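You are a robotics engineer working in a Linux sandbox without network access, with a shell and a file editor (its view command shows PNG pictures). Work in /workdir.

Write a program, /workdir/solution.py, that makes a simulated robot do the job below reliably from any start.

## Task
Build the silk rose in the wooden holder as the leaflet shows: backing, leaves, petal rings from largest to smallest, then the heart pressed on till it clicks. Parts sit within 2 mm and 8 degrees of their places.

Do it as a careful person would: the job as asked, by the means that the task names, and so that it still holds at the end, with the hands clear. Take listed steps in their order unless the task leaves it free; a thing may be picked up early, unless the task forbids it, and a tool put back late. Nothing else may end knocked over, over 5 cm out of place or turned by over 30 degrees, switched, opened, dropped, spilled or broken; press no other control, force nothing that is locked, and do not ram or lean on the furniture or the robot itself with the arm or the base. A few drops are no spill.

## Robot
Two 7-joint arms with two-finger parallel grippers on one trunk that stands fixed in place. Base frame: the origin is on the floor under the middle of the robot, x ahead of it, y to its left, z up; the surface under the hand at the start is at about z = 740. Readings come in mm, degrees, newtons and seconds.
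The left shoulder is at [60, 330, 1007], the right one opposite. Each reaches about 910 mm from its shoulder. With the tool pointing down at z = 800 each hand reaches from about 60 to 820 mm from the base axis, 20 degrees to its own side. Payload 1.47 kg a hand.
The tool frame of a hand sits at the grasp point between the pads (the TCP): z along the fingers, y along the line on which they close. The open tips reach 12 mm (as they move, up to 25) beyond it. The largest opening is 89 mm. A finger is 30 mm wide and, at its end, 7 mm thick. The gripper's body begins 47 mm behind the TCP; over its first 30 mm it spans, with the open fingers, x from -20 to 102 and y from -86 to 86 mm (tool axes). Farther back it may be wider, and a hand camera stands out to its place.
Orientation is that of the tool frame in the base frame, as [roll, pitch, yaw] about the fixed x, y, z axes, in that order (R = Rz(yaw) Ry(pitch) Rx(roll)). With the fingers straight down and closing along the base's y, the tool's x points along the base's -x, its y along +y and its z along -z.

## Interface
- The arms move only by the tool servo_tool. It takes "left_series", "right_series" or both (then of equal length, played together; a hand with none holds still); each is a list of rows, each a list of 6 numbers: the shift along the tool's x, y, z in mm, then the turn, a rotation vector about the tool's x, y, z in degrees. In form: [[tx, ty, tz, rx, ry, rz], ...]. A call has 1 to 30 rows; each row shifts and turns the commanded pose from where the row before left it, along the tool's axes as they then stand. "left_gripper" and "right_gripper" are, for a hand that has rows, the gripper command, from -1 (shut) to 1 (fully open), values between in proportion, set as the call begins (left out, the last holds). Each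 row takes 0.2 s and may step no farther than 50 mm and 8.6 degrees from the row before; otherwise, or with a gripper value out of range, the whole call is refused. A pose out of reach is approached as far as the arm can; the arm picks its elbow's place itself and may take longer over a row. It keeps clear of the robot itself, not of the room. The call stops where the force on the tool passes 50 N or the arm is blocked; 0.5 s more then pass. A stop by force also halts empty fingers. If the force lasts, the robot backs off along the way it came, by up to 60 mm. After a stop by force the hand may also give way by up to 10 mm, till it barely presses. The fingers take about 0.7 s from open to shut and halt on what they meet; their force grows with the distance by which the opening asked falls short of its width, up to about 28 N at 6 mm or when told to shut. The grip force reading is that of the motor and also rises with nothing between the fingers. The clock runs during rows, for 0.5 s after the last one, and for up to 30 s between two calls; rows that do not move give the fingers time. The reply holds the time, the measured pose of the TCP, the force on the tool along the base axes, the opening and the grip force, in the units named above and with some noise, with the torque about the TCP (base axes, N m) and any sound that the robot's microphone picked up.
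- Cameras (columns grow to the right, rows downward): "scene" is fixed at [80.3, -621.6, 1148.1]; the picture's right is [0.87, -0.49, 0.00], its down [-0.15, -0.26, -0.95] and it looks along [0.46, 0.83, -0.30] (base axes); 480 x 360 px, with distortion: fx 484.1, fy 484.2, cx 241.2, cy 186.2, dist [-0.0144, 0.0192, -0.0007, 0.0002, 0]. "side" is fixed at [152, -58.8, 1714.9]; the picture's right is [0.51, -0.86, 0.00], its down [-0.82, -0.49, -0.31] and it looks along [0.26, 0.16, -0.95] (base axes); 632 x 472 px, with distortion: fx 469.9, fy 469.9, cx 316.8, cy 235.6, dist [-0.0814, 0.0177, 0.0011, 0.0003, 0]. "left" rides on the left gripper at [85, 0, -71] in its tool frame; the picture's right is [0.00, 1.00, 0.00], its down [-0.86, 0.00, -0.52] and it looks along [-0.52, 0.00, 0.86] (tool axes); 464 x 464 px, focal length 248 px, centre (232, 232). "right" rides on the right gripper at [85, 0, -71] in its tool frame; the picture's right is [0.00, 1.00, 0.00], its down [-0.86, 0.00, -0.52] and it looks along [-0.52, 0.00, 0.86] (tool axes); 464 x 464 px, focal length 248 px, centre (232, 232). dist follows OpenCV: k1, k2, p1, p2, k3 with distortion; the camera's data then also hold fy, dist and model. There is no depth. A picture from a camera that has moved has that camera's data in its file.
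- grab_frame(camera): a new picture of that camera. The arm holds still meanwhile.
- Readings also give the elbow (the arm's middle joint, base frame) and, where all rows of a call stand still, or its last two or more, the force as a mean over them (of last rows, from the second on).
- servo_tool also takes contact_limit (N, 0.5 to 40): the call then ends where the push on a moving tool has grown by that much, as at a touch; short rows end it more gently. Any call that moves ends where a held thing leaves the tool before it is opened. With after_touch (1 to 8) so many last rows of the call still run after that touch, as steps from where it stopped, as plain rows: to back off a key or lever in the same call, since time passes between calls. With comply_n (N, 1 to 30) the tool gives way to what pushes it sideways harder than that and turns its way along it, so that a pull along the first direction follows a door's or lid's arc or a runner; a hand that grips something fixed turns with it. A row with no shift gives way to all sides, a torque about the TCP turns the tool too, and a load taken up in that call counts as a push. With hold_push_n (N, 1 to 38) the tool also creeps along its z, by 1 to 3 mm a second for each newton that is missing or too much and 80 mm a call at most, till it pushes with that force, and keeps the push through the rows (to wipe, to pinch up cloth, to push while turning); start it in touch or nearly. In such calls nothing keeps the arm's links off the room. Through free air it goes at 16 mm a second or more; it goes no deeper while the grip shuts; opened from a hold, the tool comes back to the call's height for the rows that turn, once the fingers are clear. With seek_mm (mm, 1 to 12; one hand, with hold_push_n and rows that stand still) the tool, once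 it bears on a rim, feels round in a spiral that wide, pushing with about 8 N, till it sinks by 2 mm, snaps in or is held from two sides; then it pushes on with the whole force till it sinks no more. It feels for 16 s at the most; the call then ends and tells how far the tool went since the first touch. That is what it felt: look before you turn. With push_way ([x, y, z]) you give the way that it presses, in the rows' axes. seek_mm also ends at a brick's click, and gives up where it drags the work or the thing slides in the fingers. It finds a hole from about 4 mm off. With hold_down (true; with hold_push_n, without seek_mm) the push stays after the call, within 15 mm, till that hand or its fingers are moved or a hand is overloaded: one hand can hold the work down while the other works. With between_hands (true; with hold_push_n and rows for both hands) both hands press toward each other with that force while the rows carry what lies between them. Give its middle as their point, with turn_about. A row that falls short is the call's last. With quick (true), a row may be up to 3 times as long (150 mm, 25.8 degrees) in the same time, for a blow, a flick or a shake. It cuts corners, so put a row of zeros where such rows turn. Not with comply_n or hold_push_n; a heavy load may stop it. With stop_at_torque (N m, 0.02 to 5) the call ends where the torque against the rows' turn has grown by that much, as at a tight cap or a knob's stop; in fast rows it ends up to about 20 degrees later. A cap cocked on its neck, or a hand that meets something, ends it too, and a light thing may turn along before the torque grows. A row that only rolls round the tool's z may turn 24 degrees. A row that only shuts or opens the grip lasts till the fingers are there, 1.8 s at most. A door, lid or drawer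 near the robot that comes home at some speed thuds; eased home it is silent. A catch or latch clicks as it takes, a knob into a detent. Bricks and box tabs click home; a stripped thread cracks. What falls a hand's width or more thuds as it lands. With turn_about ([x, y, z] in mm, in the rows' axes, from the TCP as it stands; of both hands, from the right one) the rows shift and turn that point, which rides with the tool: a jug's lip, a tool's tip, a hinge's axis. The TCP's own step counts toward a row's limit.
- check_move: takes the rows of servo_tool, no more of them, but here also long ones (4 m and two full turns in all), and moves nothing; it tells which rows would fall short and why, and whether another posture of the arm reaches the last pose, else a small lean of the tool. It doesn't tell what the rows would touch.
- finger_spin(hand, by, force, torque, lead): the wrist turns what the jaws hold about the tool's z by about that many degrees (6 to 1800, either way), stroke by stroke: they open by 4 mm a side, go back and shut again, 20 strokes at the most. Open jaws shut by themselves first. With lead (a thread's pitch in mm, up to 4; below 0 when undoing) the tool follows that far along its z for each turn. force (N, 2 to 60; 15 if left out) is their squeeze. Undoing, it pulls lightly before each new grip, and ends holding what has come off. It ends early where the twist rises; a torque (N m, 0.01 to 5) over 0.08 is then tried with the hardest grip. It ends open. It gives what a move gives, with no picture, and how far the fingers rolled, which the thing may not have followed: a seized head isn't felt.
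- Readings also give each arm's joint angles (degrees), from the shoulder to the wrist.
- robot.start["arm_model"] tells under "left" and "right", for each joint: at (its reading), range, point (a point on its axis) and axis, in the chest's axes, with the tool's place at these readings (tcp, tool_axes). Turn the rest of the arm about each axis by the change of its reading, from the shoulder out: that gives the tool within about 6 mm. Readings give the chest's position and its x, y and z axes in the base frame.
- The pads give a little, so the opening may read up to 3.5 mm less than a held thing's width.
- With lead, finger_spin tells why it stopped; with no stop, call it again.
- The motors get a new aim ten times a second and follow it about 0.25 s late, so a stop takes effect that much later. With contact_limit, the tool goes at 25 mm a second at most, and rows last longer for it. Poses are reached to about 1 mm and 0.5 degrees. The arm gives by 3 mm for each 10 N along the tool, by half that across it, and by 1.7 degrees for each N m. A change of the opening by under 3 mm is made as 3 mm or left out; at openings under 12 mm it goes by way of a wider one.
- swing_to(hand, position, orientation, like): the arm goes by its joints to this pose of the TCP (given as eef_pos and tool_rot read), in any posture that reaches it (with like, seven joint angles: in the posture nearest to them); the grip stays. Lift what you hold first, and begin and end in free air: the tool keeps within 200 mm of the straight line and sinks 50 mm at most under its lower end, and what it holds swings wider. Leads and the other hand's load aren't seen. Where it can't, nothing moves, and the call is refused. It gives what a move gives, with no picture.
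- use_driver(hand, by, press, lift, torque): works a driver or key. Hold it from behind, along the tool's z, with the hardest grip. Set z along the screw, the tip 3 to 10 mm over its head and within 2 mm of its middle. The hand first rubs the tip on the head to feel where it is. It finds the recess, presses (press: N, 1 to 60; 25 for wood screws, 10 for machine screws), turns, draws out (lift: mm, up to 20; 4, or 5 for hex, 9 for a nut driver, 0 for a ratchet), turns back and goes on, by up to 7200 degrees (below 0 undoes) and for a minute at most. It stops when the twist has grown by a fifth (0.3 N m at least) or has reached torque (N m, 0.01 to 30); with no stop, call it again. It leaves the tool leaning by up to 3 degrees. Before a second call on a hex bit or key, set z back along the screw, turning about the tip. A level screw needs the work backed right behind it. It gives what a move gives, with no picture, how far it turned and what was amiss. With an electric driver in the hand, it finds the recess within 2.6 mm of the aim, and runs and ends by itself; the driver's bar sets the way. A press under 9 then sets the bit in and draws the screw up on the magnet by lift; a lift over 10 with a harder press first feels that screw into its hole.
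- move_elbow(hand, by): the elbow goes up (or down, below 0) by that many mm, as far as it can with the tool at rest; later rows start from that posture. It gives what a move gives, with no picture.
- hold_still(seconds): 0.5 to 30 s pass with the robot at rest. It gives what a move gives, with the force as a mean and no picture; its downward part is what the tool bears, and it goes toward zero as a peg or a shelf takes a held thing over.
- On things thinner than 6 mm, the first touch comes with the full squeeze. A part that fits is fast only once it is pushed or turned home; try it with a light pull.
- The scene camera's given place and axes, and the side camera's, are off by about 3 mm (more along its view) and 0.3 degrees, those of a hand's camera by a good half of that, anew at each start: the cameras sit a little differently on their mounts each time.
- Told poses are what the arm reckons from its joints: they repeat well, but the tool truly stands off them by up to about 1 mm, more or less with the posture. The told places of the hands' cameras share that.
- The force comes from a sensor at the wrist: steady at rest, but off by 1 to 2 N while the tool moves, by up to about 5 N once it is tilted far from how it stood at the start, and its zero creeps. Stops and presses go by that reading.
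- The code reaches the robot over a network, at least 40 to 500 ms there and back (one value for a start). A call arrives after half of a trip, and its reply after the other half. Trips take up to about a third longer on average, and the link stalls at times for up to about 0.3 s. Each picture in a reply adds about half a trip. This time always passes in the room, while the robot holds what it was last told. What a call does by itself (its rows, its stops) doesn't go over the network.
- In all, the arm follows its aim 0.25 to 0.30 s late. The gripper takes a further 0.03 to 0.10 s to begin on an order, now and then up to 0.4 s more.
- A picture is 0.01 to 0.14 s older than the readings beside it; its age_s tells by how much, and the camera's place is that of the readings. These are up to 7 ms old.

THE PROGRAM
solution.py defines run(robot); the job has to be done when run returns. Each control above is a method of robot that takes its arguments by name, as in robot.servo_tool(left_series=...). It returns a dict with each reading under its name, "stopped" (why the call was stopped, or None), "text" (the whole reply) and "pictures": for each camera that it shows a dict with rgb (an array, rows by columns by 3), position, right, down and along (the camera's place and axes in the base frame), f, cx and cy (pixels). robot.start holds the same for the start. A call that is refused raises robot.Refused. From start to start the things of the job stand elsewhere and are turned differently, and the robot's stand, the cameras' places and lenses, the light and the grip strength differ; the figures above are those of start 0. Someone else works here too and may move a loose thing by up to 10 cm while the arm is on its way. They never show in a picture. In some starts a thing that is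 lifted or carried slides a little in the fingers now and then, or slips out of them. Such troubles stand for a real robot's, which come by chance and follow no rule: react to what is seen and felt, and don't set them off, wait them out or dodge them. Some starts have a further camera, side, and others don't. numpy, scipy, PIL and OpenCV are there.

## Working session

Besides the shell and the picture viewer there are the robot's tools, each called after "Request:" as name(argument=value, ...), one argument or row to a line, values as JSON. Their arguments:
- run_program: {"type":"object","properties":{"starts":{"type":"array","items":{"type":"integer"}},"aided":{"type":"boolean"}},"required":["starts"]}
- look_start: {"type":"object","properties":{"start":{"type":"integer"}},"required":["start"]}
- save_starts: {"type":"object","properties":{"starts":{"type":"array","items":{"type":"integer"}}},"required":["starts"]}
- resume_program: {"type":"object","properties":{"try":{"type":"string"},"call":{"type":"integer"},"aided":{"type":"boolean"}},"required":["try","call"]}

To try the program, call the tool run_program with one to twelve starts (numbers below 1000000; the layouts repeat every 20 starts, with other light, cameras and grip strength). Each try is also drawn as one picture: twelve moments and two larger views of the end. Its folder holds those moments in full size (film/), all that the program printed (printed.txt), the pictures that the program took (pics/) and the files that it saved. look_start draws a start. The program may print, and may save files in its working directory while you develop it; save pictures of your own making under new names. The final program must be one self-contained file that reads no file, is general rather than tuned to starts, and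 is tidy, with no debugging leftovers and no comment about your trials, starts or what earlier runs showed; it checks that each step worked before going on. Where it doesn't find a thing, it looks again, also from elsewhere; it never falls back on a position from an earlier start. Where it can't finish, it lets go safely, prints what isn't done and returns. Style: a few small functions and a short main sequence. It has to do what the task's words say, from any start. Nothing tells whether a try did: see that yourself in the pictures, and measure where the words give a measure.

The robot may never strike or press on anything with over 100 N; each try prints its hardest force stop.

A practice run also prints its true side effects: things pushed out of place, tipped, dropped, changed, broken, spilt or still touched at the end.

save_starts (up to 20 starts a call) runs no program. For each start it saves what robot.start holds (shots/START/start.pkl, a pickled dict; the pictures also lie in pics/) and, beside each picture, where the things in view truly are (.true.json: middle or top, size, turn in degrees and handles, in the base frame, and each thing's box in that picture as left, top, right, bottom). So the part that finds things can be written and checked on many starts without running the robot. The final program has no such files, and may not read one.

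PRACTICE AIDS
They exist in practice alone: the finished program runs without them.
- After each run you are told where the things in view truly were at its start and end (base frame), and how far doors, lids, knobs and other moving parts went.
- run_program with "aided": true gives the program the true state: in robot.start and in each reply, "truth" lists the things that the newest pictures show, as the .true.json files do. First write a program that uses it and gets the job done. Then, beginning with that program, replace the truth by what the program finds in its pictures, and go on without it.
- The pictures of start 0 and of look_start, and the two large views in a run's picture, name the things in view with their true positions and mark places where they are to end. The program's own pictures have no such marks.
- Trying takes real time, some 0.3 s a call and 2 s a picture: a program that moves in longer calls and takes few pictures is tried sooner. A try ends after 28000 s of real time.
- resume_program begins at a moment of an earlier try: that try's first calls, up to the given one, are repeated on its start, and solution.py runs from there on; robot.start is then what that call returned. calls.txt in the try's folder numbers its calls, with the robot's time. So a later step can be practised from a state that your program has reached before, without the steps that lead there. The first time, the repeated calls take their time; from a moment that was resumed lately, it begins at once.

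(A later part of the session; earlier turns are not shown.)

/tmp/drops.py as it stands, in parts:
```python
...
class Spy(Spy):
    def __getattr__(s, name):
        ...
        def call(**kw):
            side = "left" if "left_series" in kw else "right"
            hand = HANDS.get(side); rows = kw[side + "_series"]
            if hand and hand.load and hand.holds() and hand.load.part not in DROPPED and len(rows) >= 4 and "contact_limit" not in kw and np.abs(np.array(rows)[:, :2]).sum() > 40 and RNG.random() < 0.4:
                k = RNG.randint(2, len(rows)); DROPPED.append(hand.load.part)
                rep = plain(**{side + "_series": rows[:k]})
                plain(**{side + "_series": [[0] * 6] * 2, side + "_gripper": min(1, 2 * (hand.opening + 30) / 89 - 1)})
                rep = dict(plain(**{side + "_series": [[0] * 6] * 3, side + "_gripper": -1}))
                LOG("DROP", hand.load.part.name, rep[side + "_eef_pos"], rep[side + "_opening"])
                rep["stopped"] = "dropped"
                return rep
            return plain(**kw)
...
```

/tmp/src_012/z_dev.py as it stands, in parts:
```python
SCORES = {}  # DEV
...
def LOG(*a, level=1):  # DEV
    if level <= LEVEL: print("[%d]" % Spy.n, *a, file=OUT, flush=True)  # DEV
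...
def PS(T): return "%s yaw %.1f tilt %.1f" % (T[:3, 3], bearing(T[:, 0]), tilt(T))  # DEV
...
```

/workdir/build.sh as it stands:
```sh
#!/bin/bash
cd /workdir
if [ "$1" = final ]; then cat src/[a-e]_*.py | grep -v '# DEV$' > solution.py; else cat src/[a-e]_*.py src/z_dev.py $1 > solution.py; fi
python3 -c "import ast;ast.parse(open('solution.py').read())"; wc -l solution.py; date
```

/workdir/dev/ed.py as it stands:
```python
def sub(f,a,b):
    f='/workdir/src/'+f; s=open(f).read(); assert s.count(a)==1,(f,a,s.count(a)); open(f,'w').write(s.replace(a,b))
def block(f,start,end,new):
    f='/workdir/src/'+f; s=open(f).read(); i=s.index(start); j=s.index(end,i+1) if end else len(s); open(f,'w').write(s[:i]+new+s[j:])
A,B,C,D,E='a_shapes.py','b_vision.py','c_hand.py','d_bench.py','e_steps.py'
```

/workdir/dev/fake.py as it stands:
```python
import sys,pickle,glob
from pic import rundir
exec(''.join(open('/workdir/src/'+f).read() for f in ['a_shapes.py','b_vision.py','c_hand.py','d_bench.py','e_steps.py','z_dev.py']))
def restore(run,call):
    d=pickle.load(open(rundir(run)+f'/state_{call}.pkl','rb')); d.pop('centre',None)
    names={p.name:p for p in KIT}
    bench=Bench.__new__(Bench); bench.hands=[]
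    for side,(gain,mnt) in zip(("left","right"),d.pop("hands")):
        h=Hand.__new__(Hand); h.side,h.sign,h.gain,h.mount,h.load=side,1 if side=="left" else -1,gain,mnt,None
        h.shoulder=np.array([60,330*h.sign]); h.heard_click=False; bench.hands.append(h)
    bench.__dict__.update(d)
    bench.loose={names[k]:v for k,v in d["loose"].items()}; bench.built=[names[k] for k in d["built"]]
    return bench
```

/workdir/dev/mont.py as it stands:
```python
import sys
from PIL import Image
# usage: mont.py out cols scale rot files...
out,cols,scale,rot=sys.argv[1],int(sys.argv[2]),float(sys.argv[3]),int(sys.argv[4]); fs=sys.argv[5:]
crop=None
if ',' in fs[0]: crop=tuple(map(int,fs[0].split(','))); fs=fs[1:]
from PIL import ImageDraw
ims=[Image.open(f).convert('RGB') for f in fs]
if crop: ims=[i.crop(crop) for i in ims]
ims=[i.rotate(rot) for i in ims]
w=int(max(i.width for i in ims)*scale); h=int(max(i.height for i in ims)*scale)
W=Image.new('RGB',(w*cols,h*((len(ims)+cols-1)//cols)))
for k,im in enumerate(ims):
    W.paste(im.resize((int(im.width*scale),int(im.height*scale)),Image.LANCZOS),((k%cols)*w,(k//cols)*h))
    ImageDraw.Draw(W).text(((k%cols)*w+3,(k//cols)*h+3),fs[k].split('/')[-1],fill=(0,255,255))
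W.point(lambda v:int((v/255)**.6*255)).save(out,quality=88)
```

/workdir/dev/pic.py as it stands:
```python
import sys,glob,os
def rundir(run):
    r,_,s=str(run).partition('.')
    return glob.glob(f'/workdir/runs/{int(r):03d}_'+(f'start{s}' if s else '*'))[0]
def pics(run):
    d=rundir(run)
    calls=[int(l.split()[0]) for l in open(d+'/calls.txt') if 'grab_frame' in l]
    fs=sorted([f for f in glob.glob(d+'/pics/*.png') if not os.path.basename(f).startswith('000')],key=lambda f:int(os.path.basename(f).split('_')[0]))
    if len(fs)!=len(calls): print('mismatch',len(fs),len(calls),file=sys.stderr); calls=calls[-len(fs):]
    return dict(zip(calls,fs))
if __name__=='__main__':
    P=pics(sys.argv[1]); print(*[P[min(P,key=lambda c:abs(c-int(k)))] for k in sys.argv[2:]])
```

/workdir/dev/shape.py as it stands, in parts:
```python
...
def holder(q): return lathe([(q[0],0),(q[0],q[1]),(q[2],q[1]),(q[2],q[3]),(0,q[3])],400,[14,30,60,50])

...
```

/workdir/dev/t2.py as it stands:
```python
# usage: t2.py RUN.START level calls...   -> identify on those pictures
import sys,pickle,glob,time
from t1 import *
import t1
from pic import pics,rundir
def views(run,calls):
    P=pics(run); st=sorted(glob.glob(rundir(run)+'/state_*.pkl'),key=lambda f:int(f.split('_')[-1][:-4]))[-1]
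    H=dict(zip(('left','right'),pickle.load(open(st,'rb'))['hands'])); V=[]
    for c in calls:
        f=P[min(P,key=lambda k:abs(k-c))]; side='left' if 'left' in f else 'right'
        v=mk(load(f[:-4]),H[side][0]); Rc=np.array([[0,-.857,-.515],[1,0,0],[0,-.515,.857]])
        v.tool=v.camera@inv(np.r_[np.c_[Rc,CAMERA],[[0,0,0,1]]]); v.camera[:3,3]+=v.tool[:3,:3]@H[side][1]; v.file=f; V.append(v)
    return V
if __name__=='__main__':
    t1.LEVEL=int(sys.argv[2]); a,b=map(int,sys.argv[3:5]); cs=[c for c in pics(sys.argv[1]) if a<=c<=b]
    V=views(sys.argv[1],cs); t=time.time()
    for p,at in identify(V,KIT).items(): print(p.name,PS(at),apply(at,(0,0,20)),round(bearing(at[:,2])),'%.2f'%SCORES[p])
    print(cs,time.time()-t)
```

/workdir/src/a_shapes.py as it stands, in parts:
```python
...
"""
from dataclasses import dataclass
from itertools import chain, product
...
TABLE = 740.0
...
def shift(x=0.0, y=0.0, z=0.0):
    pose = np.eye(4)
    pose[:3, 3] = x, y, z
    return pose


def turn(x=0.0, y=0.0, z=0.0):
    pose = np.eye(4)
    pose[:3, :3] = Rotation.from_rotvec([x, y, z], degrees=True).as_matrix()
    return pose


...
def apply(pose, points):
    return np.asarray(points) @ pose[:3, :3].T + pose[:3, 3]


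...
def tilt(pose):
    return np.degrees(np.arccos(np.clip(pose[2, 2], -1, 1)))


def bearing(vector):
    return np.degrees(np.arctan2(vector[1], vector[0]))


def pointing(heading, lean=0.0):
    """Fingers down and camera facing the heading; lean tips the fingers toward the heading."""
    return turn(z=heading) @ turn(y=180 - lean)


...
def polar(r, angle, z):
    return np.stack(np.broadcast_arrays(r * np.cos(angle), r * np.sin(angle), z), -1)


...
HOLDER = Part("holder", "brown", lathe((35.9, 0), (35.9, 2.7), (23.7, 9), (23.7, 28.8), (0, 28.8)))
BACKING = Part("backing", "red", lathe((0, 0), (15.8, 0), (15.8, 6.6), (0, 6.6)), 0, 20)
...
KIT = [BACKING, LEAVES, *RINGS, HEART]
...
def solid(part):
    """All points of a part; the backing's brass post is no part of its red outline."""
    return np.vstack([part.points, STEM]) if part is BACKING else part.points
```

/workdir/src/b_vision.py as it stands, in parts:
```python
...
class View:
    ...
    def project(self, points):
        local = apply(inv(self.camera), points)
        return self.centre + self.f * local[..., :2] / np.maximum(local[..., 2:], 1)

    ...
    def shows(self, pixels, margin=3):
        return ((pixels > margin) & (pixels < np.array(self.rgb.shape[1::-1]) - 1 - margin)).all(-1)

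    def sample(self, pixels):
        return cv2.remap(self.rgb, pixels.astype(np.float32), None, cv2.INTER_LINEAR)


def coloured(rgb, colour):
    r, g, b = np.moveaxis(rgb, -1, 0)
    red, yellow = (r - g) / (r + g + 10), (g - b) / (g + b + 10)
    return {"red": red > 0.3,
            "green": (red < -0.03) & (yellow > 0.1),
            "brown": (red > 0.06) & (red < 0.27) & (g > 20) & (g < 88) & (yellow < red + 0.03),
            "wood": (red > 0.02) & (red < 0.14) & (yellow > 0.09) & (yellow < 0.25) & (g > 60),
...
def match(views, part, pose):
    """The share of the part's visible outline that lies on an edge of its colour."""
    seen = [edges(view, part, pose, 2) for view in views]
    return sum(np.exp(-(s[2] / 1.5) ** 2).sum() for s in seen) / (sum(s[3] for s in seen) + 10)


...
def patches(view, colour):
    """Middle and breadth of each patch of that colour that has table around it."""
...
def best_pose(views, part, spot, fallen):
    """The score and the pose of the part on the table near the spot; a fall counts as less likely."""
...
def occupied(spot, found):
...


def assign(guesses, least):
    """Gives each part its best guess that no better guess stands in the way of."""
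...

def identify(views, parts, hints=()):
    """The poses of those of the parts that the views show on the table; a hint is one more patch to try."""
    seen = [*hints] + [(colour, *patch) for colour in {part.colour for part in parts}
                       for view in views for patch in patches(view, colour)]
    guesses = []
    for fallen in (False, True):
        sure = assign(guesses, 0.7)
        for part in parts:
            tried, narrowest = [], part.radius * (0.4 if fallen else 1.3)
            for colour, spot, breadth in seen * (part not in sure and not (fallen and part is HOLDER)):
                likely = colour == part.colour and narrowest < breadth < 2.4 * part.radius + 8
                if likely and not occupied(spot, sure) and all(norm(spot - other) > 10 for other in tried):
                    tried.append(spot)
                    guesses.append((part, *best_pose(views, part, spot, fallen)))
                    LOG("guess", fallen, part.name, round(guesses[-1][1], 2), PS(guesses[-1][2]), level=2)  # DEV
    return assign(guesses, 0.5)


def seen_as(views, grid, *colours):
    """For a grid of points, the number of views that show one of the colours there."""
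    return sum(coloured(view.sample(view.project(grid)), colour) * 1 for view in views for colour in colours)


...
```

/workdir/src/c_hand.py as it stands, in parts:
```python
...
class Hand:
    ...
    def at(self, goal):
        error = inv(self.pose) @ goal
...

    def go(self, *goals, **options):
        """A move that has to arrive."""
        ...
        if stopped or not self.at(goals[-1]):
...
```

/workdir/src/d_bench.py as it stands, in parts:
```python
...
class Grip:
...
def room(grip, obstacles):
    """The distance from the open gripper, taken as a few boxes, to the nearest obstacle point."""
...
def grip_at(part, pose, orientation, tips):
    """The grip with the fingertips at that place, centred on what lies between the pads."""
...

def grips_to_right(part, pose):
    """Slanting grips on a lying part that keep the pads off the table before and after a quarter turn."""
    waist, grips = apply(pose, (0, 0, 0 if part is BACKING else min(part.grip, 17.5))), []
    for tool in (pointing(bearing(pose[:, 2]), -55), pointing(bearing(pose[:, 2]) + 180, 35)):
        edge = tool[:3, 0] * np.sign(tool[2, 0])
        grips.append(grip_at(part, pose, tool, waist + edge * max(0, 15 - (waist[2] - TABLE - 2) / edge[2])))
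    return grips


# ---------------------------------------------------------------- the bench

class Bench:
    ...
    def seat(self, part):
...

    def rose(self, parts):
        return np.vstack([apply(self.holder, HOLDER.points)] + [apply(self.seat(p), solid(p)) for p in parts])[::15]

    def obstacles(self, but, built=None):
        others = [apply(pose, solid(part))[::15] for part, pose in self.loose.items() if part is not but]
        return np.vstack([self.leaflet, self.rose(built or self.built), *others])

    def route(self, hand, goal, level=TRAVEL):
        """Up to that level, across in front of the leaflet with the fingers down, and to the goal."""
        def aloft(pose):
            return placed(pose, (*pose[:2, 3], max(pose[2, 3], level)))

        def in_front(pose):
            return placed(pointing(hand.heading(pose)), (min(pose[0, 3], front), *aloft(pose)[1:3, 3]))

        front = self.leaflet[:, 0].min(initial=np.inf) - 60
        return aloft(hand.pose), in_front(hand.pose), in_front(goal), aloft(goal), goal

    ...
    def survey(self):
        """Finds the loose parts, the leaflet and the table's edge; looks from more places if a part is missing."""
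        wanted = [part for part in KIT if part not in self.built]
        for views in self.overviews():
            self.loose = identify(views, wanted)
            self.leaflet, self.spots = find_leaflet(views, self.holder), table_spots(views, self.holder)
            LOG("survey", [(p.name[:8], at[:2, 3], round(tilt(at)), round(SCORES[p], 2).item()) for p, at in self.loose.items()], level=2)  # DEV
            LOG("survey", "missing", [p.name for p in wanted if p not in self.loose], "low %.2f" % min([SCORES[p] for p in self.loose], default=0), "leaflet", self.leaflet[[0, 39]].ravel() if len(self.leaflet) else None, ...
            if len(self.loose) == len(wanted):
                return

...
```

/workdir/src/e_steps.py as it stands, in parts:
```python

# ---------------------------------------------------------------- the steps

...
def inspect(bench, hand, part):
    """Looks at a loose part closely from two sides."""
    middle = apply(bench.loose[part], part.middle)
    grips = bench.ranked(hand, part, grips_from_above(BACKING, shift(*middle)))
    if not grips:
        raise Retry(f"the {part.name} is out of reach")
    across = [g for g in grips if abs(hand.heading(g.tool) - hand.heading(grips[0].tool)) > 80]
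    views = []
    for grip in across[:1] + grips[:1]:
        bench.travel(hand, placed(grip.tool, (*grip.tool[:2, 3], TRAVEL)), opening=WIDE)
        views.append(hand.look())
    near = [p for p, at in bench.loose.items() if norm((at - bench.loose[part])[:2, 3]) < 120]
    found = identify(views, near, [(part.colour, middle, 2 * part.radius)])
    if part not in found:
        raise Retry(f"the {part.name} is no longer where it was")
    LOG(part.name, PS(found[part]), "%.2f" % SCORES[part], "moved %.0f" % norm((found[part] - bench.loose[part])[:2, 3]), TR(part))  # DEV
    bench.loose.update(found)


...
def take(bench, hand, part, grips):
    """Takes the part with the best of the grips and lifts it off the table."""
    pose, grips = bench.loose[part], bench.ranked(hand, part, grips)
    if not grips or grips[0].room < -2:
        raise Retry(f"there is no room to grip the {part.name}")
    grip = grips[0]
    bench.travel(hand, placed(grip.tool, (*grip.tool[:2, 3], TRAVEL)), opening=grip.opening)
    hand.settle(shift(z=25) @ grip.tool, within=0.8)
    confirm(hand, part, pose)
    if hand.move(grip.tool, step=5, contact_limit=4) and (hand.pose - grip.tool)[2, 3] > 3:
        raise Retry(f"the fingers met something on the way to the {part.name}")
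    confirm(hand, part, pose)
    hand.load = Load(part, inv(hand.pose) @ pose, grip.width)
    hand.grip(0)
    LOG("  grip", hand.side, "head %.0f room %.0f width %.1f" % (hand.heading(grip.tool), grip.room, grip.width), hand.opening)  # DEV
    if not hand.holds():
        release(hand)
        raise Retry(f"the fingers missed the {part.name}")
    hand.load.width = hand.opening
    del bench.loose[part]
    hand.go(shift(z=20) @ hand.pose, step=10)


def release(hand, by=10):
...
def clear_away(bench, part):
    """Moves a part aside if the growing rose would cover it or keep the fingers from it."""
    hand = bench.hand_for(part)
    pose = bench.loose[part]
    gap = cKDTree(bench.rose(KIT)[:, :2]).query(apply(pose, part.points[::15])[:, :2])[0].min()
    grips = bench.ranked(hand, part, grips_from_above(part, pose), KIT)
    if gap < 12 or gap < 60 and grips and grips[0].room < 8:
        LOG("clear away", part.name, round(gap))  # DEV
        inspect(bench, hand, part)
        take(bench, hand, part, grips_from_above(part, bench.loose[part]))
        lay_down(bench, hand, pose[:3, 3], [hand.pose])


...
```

```bash
cd /workdir && for s in 51; do echo == $s; grep -v "post area\| aim " runs/022_start$s/log.txt | tail -42 | cut -c1-200; done; echo == 55; grep -v "post area\| aim " runs/022_start55/log.txt | sed -n '/DROP small /,/smallest petal ring \[/p' | cut -c1-200; echo == 57;  sed -n '/DROP large /,$p' runs/022_start57/log.txt | head -12 | cut -c1-200; echo == 46; sed -n '/DROP largest /,$p' runs/022_start46/log.txt | head -12 | cut -c1-200
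```

```text
== 51
[306] smallish petal ring [367.5 122.4 740.1] yaw 92.3 tilt 0.4 0.89 moved 1 [([367.0, 122.0, 754.0], -49.0, 0, [740.0, 768.0])]
[312]   grip left head 137 room 32 width 49.9 50.8
[315]   held [-2.1 -1.   1.1] yaw -2.7 tilt 1.0 0.76 50.8 [505.6 183.3 836.8] yaw 49.7 tilt 0.8 [([506.0, 184.0, 850.0], -90.0, 0, [836.0, 864.0])]
[321]   lowered [ 0.  -0.7  6.5] entry 19.5 [-0.6, 0.2, 0.4]
[322]     [([516.0, 101.0, 805.0], -87.0, 1, [790.0, 819.0])]
[328]     after [([517.0, 101.0, 799.0], -90.0, 0, [785.0, 813.0])]
[328]   rim 0.266 -1
[332] small petal ring [364.7 226.6 739.7] yaw 19.1 tilt 0.3 0.92 moved 1 [([365.0, 226.0, 754.0], 0.0, 0, [740.0, 768.0])]
[339]   grip left head 154 room 43 width 39.5 39.9
[343]   held [-0.3 -2.8  0.6] yaw -1.5 tilt 1.0 0.81 39.9 [551.2 177.6 833. ] yaw -70.8 tilt 1.3 [([552.0, 177.0, 847.0], -89.0, 0, [833.0, 861.0])]
[354]   lowered [ 0.4 -0.1  7.1] entry 16.5 [-0.3, -0.3, 0.7]
[355]     [([517.0, 102.0, 809.0], -87.0, 1, [794.0, 823.0])]
[361]     after [([518.0, 100.0, 802.0], -88.0, 0, [788.0, 816.0])]
[361]   rim 0.292 3
[363]     after [([504.0, 203.0, 753.0], -28.0, 59, [730.0, 776.0])]
[363]   rim -0.021 5
[363] RETRY mount the smallest petal ring is not seen in its place
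[373] survey missing [] low 0.75 leaflet [606.1 -10.6 740.  631.  419.7 740. ] 371
[384] smallest petal ring [492.6 206.8 746.3] yaw -46.7 tilt 60.1 0.77 moved 0 [([504.0, 203.0, 753.0], -28.0, 59, [730.0, 776.0])]
[393]   grip left head 170 room 0 width 28.9 30.9
[398]   laid [464.4 236.7 746.3] yaw -177.1 tilt 60.1 head 40 room 20 0.7
[404] smallest petal ring [463.  237.8 746.3] yaw -175.9 tilt 60.4 0.78 moved 2 [([454.0, 229.0, 753.0], -157.0, 59, [730.0, 776.0])]
[412]   grip left head 41 room 28 width 32.1 32.3
[415]   laid [455.8 229.9 741. ] yaw -90.0 tilt 0.3 head 110 room 73 -1.3
[421] smallest petal ring [455.6 229.9 740.9] yaw 29.0 tilt 0.1 0.84 moved 0 [([456.0, 229.0, 753.0], -78.0, 0, [740.0, 767.0])]
[428]   grip left head 119 room 21 width 31.5 31.9
[431]   held [ 0.3 -0.9 -0. ] yaw -2.5 tilt 1.0 0.79 31.9 [489.2 179.1 833.5] yaw 15.9 tilt 0.9 [([489.0, 179.0, 846.0], -88.0, 0, [832.0, 859.0])]
[436]   lowered [-0.1 -0.2  6.9] entry 13.5 [-0.5, 0.0, 0.7]
[437]     [([516.0, 100.0, 810.0], -86.0, 1, [796.0, 824.0])]
[443]     after [([518.0, 100.0, 805.0], -89.0, 0, [791.0, 818.0])]
[443]   rim 0.285 3
[448] heart [542.8   5.9 749.3] yaw -58.5 tilt 90.0 0.88 moved 1 [([535.0, -9.0, 750.0], 155.0, 92, [737.0, 764.0])]
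[454]   grip left head 58 room 34 width 17.7 19.5
[458]   laid [537.8 -49.6 740.6] yaw -20.2 tilt 0.2 head 160 room 21 0.5
[468] heart [536.  -49.3 739.5] yaw 6.0 tilt 0.1 0.83 moved 2 [([536.0, -49.0, 756.0], 178.0, 0, [740.0, 772.0])]
[475]   grip right head -114 room 31 width 17.5 19.5
[478]   held [1.1 0.5 0.5] yaw -1.5 tilt 0.5 0.53 19.5 [475.7  28.3 830.1] yaw -0.9 tilt 1.1 [([475.0, 28.0, 846.0], 173.0, 1, [830.0, 862.0])]
[481]   lowered [ 0.5 -0.   1.6] entry 8.5 [0.7, 1.2, 2.1]
[482]     [([518.0, 101.0, 814.0], 174.0, 1, [798.0, 830.0])]
[494]    ! ['heard: snap']
[494] pressed 11 [ 0.6  0.6 -0.7] [ 1.1  0.6 -1.8]
[496] DONE True
== 55
[332] DROP small petal ring [481.0, -76.3, 873.8] 0.0
[332] short [ 0.2 -0.1 -1.2] yaw 0.1 tilt 0.2 [481. -76. 875.] -115.66698125842998 [25.9, 10.7, 5.4, 120.0, -1.4, 49.5, -32.2]
[332] RETRY mount the right hand did not arrive: dropped
[342] survey missing [] low 0.73 leaflet [ 629.9 -218.4  740.   657.1  209.4  740. ] 405
[346] small petal ring [ 508.2 -157.   766.2] yaw -155.4 tilt 178.9 0.82 moved 1 [([507.0, -157.0, 754.0], -45.0, 178, [739.0, 768.0])]
[352]   grip right head -79 room 14 width 36.7 38.4
[355]   laid [ 497.1 -169.3  766.3] yaw -116.7 tilt 179.1 head -40 room 16 -0.8
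[361] small petal ring [ 497.5 -169.9  766. ] yaw 153.0 tilt 178.4 0.80 moved 1 [([496.0, -170.0, 754.0], -7.0, 178, [739.0, 768.0])]
[368]   grip right head -74 room 19 width 36.0 38.1
[371]   laid [ 496.8 -170.1  765.9] yaw -172.7 tilt 178.6 head -40 room 16 -1.4
[377] small petal ring [ 497.2 -169.   766.1] yaw -172.6 tilt 178.8 0.83 moved 1 [([496.0, -169.0, 754.0], 28.0, 179, [739.0, 768.0])]
[383]   grip right head -177 room 41 width 36.7 39.2
[386]   laid [ 497.5 -168.6  766. ] yaw -76.2 tilt 178.8 head -80 room 17 -1.2
[392] small petal ring [ 497.5 -169.8  766.2] yaw 103.2 tilt 178.5 0.84 moved 1 [([496.0, -170.0, 754.0], 124.0, 178, [739.0, 768.0])]
[399]   grip right head -163 room 40 width 36.7 38.9
[402]   laid [ 496.6 -169.   766.5] yaw 35.7 tilt 178.6 head -230 room 16 -0.8
[409] small petal ring [ 496.7 -168.4  766.8] yaw 125.7 tilt 178.1 0.82 moved 1 [([495.0, -169.0, 754.0], 57.0, 178, [739.0, 768.0])]
[415]   grip right head -178 room 42 width 36.6 39.5
[418]   laid [ 477.1 -169.1  765.8] yaw 73.8 tilt 178.1 head -230 room 23 -1.6
[425] small petal ring [ 477.2 -168.1  766.3] yaw 74.5 tilt 178.7 0.80 moved 1 [([476.0, -168.0, 754.0], 5.0, 179, [739.0, 768.0])]
[431]   grip right head -35 room 38 width 36.3 38.4
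[434]   laid [ 471.6 -182.   759.7] yaw -21.3 tilt 85.8 head -110 room 39 0.7
[436] RETRY mount the small petal ring does not stay upright
[446] survey missing [] low 0.72 leaflet [ 630.2 -218.4  740.   656.8  207.3  740. ] 405
[450] small petal ring [ 464.6 -191.9  739. ] yaw 67.6 tilt 0.0 0.92 moved 1 [([464.0, -192.0, 754.0], 48.0, 0, [740.0, 768.0])]
[456]   grip right head -67 room 33 width 39.5 40.3
[459]   held [1.2 0.7 0.9] yaw -1.1 tilt 0.8 0.82 40.3 [481.2 -74.7 834.3] yaw 18.6 tilt 0.7 [([480.0, -77.0, 848.0], 0.0, 0, [834.0, 862.0])]
[463]   lowered [ 0.6 -0.1  7.8] entry 16.5 [-0.5, 0.1, 1.1]
[464]     [([517.0, -1.0, 810.0], 1.0, 1, [795.0, 824.0])]
[470]     after [([517.0, -1.0, 802.0], 1.0, 0, [788.0, 816.0])]
[470]   rim 0.274 2
[474] smallest petal ring [ 578.7 -161.7  740.5] yaw 72.5 tilt 0.2 0.82 moved 1 [([578.0, -163.0, 753.0], -157.0, 0, [740.0, 767.0])]
== 57
[171] DROP large petal ring [371.7, 157.8, 836.9] 0.0
[171] short [ -4.9 -67.  -38.2] yaw 29.1 tilt 0.2 [433.9 183.5 875. ] 79.13543212248379 [2.9, -9.8, 26.5, 150.5, 7.4, 38.5, -48.5]
[171] RETRY mount the left hand did not arrive: dropped
[181] survey missing ['large petal ring'] low 0.75 leaflet [ 544.1 -123.1  740.   536.7  293.   740. ] 403
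[191] survey missing ['large petal ring'] low 0.74 leaflet [ 543.  -133.1  740.   534.8  293.   740. ] 406
[201] survey missing ['large petal ring'] low 0.78 leaflet [ 543.  -133.1  740.   534.8  293.   740. ] 406
[204]     after [([376.0, 153.0, 752.0], -63.0, 0, [740.0, 763.0])]
[204]   post area 45
[204]   rim 0.013 1
[204] RETRY mount the large petal ring is not seen in its place
[214] survey missing ['large petal ring'] low 0.79 leaflet [ 544.  -123.1  740.   536.7  293.   740. ] 403
[224] survey missing ['large petal ring'] low 0.79 leaflet [ 542.7 -133.1  740.   534.8  293.   740. ] 405
== 46
[153] DROP largest petal ring [382.7, -6.2, 853.4] 0.0
[153] short [ 24.3 -31.6 -21.6] yaw 3.4 tilt 0.0 [368.5  31.1 875. ] -124.85105058260433 [69.7, 7.5, -24.9, 129.0, 4.5, 44.3, -16.7]
[153] RETRY mount the right hand did not arrive: dropped
[164] survey missing ['heart'] low 0.77 leaflet [ 546.2 -108.6  740.   545.9  307.5  740. ] 420
[174] survey missing ['heart'] low 0.80 leaflet [ 544.3 -116.7  740.   543.9  309.5  740. ] 420
[184] survey missing ['heart'] low 0.81 leaflet [ 544.3 -116.7  740.   543.9  309.5  740. ] 421
[188] largest petal ring [415.6 -13.8 738.7] yaw 24.4 tilt 0.8 0.81 moved 1 [([417.0, -14.0, 750.0], 110.0, 1, [739.0, 761.0])]
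[192] RETRY mount the fingers met something on the way to the largest petal ring
[203] survey missing ['heart'] low 0.75 leaflet [ 546.  -108.6  740.   545.7  307.5  740. ] 419
[213] survey missing ['heart'] low 0.80 leaflet [ 543.9 -114.6  740.   543.9  307.5  740. ] 419
[223] survey missing ['heart'] low 0.81 leaflet [ 543.9 -114.6  740.   543.9  307.5  740. ] 421
[227] largest petal ring [416.4 -13.9 738.9] yaw 22.8 tilt 0.4 0.82 moved 2 [([418.0, -14.0, 750.0], 109.0, 0, [740.0, 759.0])]
```

View /workdir/runs/022_start57/film.png

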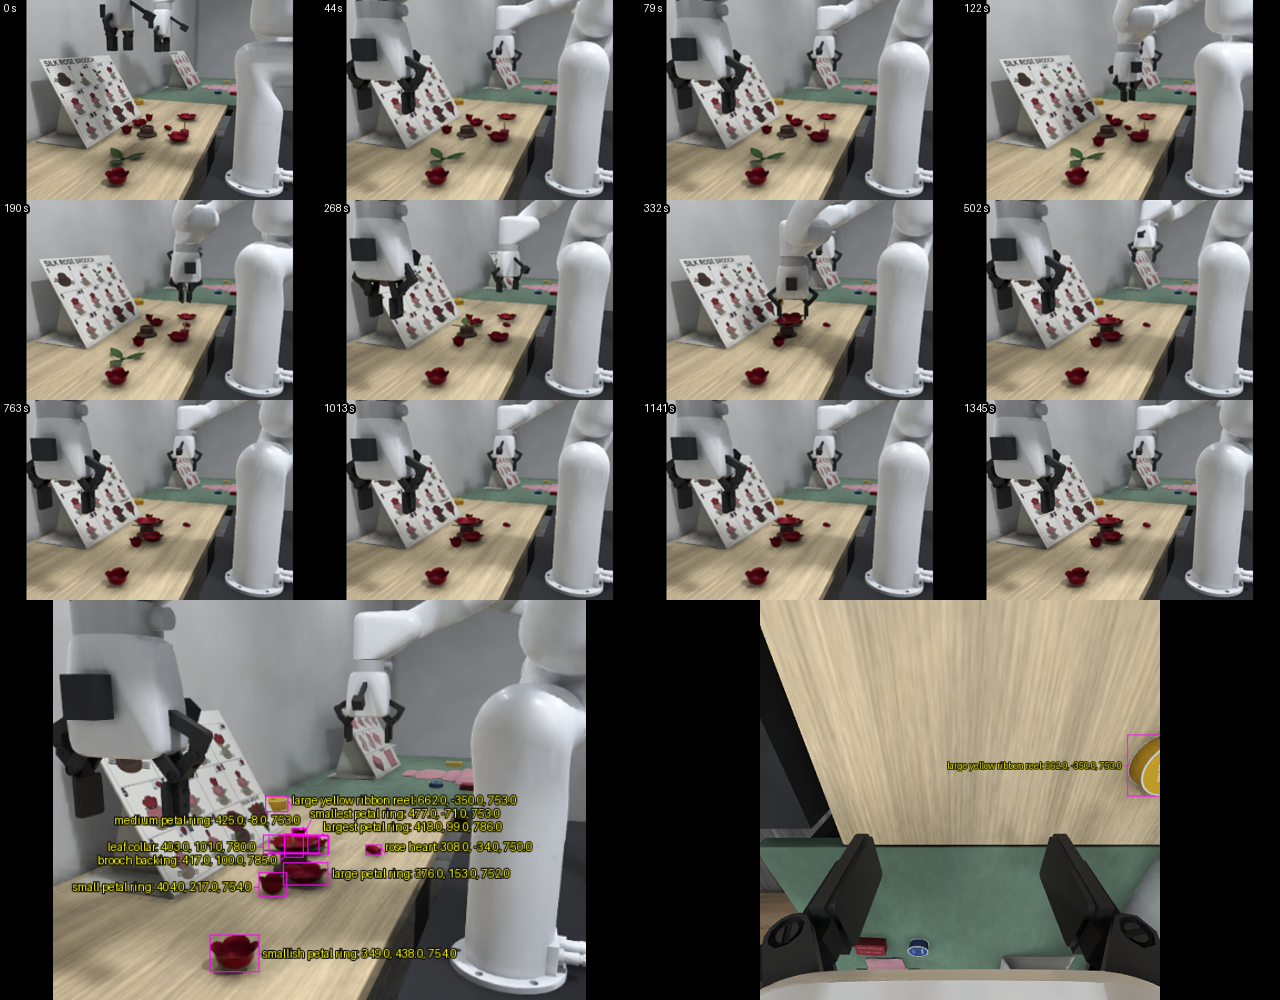

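```bash
cd /workdir/dev && cat > slips.py <<'EOF'
import re,glob,os,numpy as np
aims=[]
for d in sorted(glob.glob('../runs/0*')):
    f=d+'/log.txt' if os.path.exists(d+'/log.txt') else d+'/printed.txt'
    if not os.path.exists(f) or not os.path.exists(d+'/calls.txt') or int(d[8:11])<12: continue
    T={int(l.split()[0]):float(l.split()[1]) for l in open(d+'/calls.txt') if l.split()[0].isdigit()}
    for l in open(f):
        m=re.match(r'\[(\d+)\]',l)
        if not m: continue
        n=int(m[1])
        if k:=re.match(r'\[\d+\] ([a-z ]+) \[',l): cur=k[1]
        if ' grip ' in l: g=n
        if 'held [' in l and n in T and g in T: aims.append(T[n]-T[g])
        if "! ['stopped" in l and n in T and g in T and int(d[8:11]) not in (14,15): print(d[8:],cur,'call +%d'%(n-g),'%.1f s'%(T[n]-T[g]),l[12:45])
print(np.percentile(aims,[0,10,25,50,75,100]))
EOF
python3 slips.py; python3 mont.py v/a.jpg 2 1.3 0 $(python3 pic.py 22.57 174 179)
```

```text
012_start8 medium petal ring call +2 4.0 s 'stopped in row 10 (right hand): 
012_start8 heart call +2 4.8 s 'stopped in row 13 (left hand): t
013_start11 backing call +2 3.6 s stopped in row 8 (right hand): th
013_start14 backing call +2 3.1 s 'stopped in row 7 (right hand): t
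013_start14 backing call +2 3.4 s 'stopped in row 7 (right hand): t
016_start1 leaf collar call +2 2.0 s 'stopped in row 1 (left hand): th
016_start10 heart call +2 7.7 s 'stopped in row 21 (right hand): 
016_start11 smallest petal ring call +2 3.4 s stopped in row 7 (left hand): the
021_start31 backing call +2 3.6 s stopped in row 7 (right hand): th
021_start34 small petal ring call +2 4.0 s 'stopped in row 9 (left hand): th
[ 3.2  3.9  4.3  4.8  5.5 10.1]Traceback (most recent call last):
  File "/workdir/dev/mont.py", line 16, in <module>
    W.point(lambda v:int((v/255)**.6*255)).save(out,quality=88)
    ~~~~~~~~~~~~~~~~~~~~~~~~~~~~~~~~~~~~~~~~~~~^^^^^^^^^^^^^^^^
    fp = builtins.open(filename, "w+b")
FileNotFoundError: [Errno 2] No such file or directory: 'v/a.jpg'
```

View /workdir/dev/v/a.jpg

```text
The path /workdir/dev/v/a.jpg does not exist. Please provide a valid path.
```

```bash
cd /workdir && python3 dev/mont.py v/a.jpg 2 1.3 0 $(python3 dev/pic.py 22.57 174 179)
```

```text
(no output)
```

View /workdir/v/a.jpg

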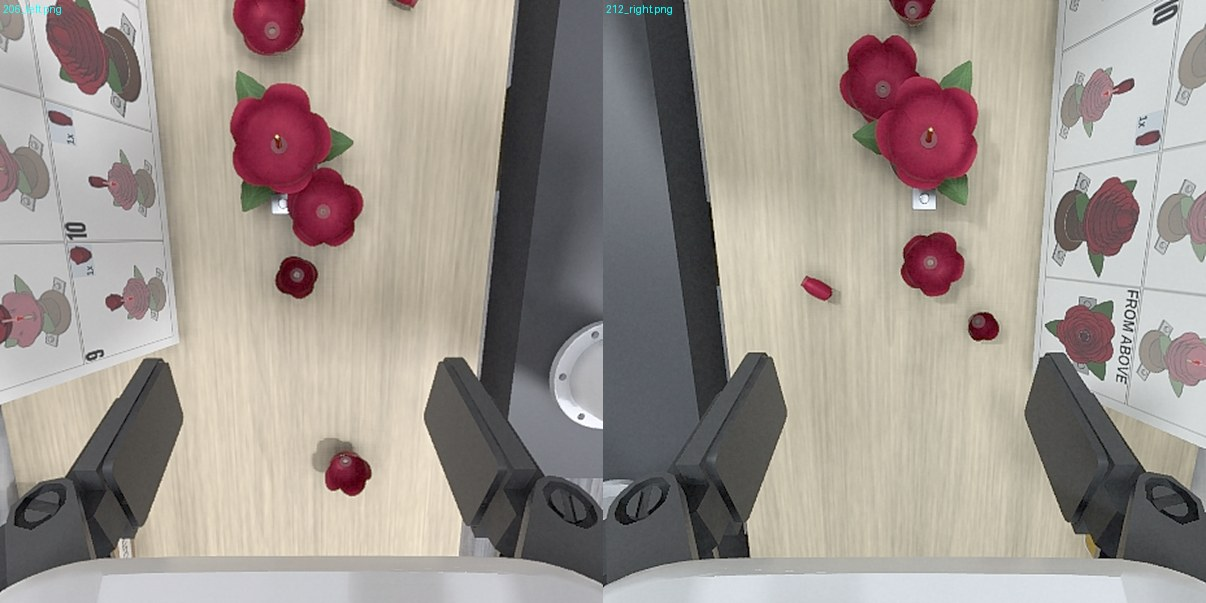

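```bash
cd /workdir/dev && cat > e_.py <<'EOF'
from ed import *
sub(B,'''        return cv2.remap(self.rgb, pixels.astype(np.float32), None, cv2.INTER_LINEAR)
''','''        return cv2.remap(self.rgb, pixels.astype(np.float32), None, cv2.INTER_LINEAR)

    def without(self, points):
        """The view with a known shape blacked out, so that what touches it stands alone."""
        pixels, mask = self.project(points), np.zeros(self.rgb.shape, np.uint8)
        cols, rows = np.round(pixels[self.shows(pixels, 0)]).astype(int).T
        mask[rows, cols] = 1
        return replace(self, rgb=self.rgb * (cv2.dilate(mask, np.ones((7, 7))) == 0))
''')
sub(A,'from dataclasses import dataclass','from dataclasses import dataclass, replace')
block(B,'def identify','def seen_as','''def identify(views, parts, hints=()):
    """The poses of those of the parts that the views show on the table; a hint is one more patch to try."""
    guesses = []
    for fallen in (False, True):
        sure = assign(guesses, 0.7)
        rest = [part for part in parts if part not in sure and not (fallen and part is HOLDER)]
        views = [view.without(together(sure)) for view in views]
        seen = [*hints] + [(colour, *patch) for colour in {part.colour for part in rest}
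                           for view in views for patch in patches(view, colour)]
        for part in rest:
            tried, narrowest = [], part.radius * (0.4 if fallen else 1.3)
            for colour, spot, breadth in seen:
                likely = colour == part.colour and narrowest < breadth < 2.4 * part.radius + 8
                if likely and not occupied(spot, sure) and all(norm(spot - other) > 10 for other in tried):
                    tried.append(spot)
                    guesses.append((part, *best_pose(views, part, spot, fallen)))
                    LOG("guess", fallen, part.name, round(guesses[-1][1], 2), PS(guesses[-1][2]), level=2)  # DEV
    return assign(guesses, 0.5)


''')
open('/workdir/src/'+A,'a').write('''

def together(poses):
    """All points of several parts, given the pose of each."""
    return np.vstack([np.zeros((0, 3))] + [apply(pose, solid(part)) for part, pose in poses.items()])
''')
block(D,'    def rose','    def route','''    def rose(self, parts):
        return together({part: self.seat(part) for part in parts})

    def obstacles(self, but, built=None):
        others = together({HOLDER: self.holder, **{p: pose for p, pose in self.loose.items() if p is not but}})
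        return np.vstack([self.leaflet, self.rose(built or self.built)[::15], others[::15]])

    def find(self, views, parts, hints=()):
        return identify([view.without(self.rose(self.built)) for view in views], parts, hints)

''')
sub(D,'self.loose = identify(views, wanted)','self.loose = self.find(views, wanted)')
sub(E,'found = identify(views, near,','found = bench.find(views, near,')
sub(E,'cKDTree(bench.rose(KIT)[:, :2])','cKDTree(bench.rose(KIT)[::15, :2])')
sub(E,'''    hand.go(shift(z=20) @ hand.pose, step=10)

''','''    lift_clear(bench, hand)


def lift_clear(bench, hand):
    """Lifts the load off the table; one that lies under the rose is first drawn out from there."""
    def clear(tool):
        load = apply(tool @ hand.load.pose, hand.load.part.points[::40])
        return overhead.query(load[:, :2])[0].min() > 5 and room(Grip(tool, hand.opening), fixed) > 0

    fixed = np.vstack([bench.holder[:3, 3], bench.rose(bench.built)[::15], bench.leaflet])
    overhead, outward = cKDTree(fixed[:, :2]), bearing(hand.pose[:2, 3] - bench.centre)
    tools = [shift(*polar(r, np.radians(outward + angle), 0)) @ hand.pose
             for r in range(0, 80, 10) for angle in (0, 30, -30, 60, -60, 90, -90)]
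    tool = next(filter(clear, tools), tools[0])
    if tool is not tools[0]:
        LOG("  draw", (tool - hand.pose)[:2, 3])  # DEV
        hand.go(shift(z=4) @ hand.pose, shift(z=4) @ tool, step=10)
    hand.go(shift(z=20) @ tool, step=10)

''')
block(D,'def grips_to_right','# ------------','''def grips_to_right(part, pose):
    """Slanting grips on a lying part that keep the pads off the table before and after a quarter turn."""
    waist, grips = apply(pose, (0, 0, 0 if part is BACKING else min(part.grip, 17.5))), []
    for heading in [bearing(pose[:, 2])] if tilt(pose) < 165 else range(0, 360, 30):
        for tool in (pointing(heading, -55), pointing(heading + 180, 35)):
            edge = tool[:3, 0] * np.sign(tool[2, 0])
            grips.append(grip_at(part, pose, tool, waist + edge * max(0, 15 - (waist[2] - TABLE - 2) / edge[2])))
    return grips


''')
EOF
python3 e_.py; cat > t5.py <<'EOF'
from fake import *
import t2,time
from pic import pics
def mkv(v): return View(v.rgb,v.camera,v.f,v.centre)
def test(run,a,c):
    st=max(int(f.split('_')[-1][:-4]) for f in glob.glob(rundir(run)+'/state_*.pkl') if int(f.split('_')[-1][:-4])<=a)
    b=restore(run,st); V=[mkv(v) for v in t2.views(run,[k for k in pics(run) if a<=k<=c])]; t=time.time()
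    want=[p for p in KIT if p not in b.built]; F=b.find(V,want)
    print(run,len(V),'%.1fs'%(time.time()-t),'missing',[p.name for p in want if p not in F],[(p.name[:8],at[:2,3].round().tolist(),round(tilt(at)),round(float(SCORES[p]),2)) for p,at in F.items()])
    return b,F
if __name__=='__main__':
  for a in (('22.57',172,181),('22.46',154,164),('16.19',21,31),('21.25',21,32),('22.55',333,342),('13.11',78,88)): test(*a)
EOF
OMP_NUM_THREADS=1 python3 t5.py; grep -h "missing \['" ../runs/022_start5[01568]/log.txt ../runs/022_start4[035]/log.txt | cut -c1-80; grep -c "missing \['" ../runs/022*/log.txt
```

```text
22.57 4 11.0s missing [] [('large pe', [377.0, 154.0], 0, 0.9), ('medium p', [425.0, -7.0], 0, 0.87), ('smallish', [349.0, 438.0], 0, 0.85), ('small pe', [404.0, 218.0], 0, 0.8), ('heart', [296.0, -26.0], 90, 0.79), ('smallest', [477.0, -70.0], 0, 0.75)]
22.46 4 14.9s missing ['heart'] [('smallish', [458.0, 287.0], 0, 0.89), ('small pe', [500.0, 173.0], 0, 0.88), ('large pe', [374.0, 215.0], 1, 0.88), ('medium p', [282.0, 71.0], 0, 0.88), ('smallest', [260.0, 163.0], 0, 0.87), ('largest ', [415.0, -14.0], 1, 0.77)]
16.19 4 25.0s missing [] [('leaf col', [295.0, 228.0], 0, 0.91), ('smallish', [457.0, 356.0], 0, 0.89), ('largest ', [373.0, -359.0], 0, 0.88), ('medium p', [494.0, -255.0], 0, 0.87), ('backing', [257.0, -183.0], 0, 0.84), ('large pe', [469.0, 141.0], 0, 0.79), ('small pe', [325.0, -36.0], 0, 0.65), ('smallest', [276.0, -111.0], 0, 0.62), ('heart', [491.0, 27.0], 90, 0.6)]
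21.25 4 14.2s missing [] [('medium p', [379.0, -143.0], 0, 0.92), ('leaf col', [379.0, 464.0], 0, 0.92), ('backing', [471.0, 499.0], 0, 0.89), ('largest ', [494.0, -163.0], 1, 0.86), ('large pe', [391.0, 193.0], 0, 0.78), ('small pe', [380.0, 36.0], 0, 0.78), ('smallish', [271.0, 247.0], 0, 0.78), ('heart', [258.0, 15.0], 90, 0.72), ('smallest', [267.0, 72.0], 10, 0.69)]
22.55 4 5.9s missing [] [('heart', [390.0, -367.0], 90, 0.89), ('small pe', [509.0, -156.0], 177, 0.82), ('smallest', [579.0, -162.0], 0, 0.73)]
13.11 4 12.6s missing [] [('leaf col', [426.0, 369.0], 0, 0.93), ('medium p', [385.0, -210.0], 0, 0.92), ('large pe', [396.0, 28.0], 0, 0.88), ('small pe', [365.0, 225.0], 0, 0.88), ('largest ', [516.0, -208.0], 0, 0.88), ('smallish', [367.0, 121.0], 0, 0.87), ('smallest', [516.0, 209.0], 0, 0.85), ('heart', [526.0, 1.0], 90, 0.79), ('backing', [471.0, -12.0], 117, 0.74)]
[229] survey missing ['smallest petal ring'] low 0.71 leaflet [605.9 -10.6 740. 
[239] survey missing ['smallest petal ring'] low 0.75 leaflet [604.9 -10.6 740. 
[249] survey missing ['smallest petal ring'] low 0.74 leaflet [604.9 -10.6 740. 
[287] survey missing ['small petal ring'] low 0.81 leaflet [ 567.9 -178.3  740. 
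[98] survey missing ['heart'] low 0.79 leaflet [ 520.1 -141.   740.   551.6  269
../runs/022_start40/log.txt:0
../runs/022_start43/log.txt:1
../runs/022_start45/log.txt:0
../runs/022_start46/log.txt:6
../runs/022_start50/log.txt:0
../runs/022_start51/log.txt:3
../runs/022_start55/log.txt:0
../runs/022_start56/log.txt:1
../runs/022_start57/log.txt:21
../runs/022_start58/log.txt:0
```

```bash
cd /workdir && grep -h DROP runs/022*/log.txt | awk '{print $3}' | sort | uniq -c | tr '\n' ' '; sed -i 's/RNG.random() < 0.4/RNG.random() < 0.5/; s/k = RNG.randint(2, len(rows))/k = max(RNG.randint(2, len(rows)), RNG.randint(2, len(rows)))/' /tmp/drops.py; cp /tmp/drops.py dev/drops.py; ./build.sh /tmp/drops.py
```

```text
      6 backing       8 heart       9 large       3 largest       5 leaf       5 medium       4 small       3 smallest       5 smallish 1106 solution.py
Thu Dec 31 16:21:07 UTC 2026
```

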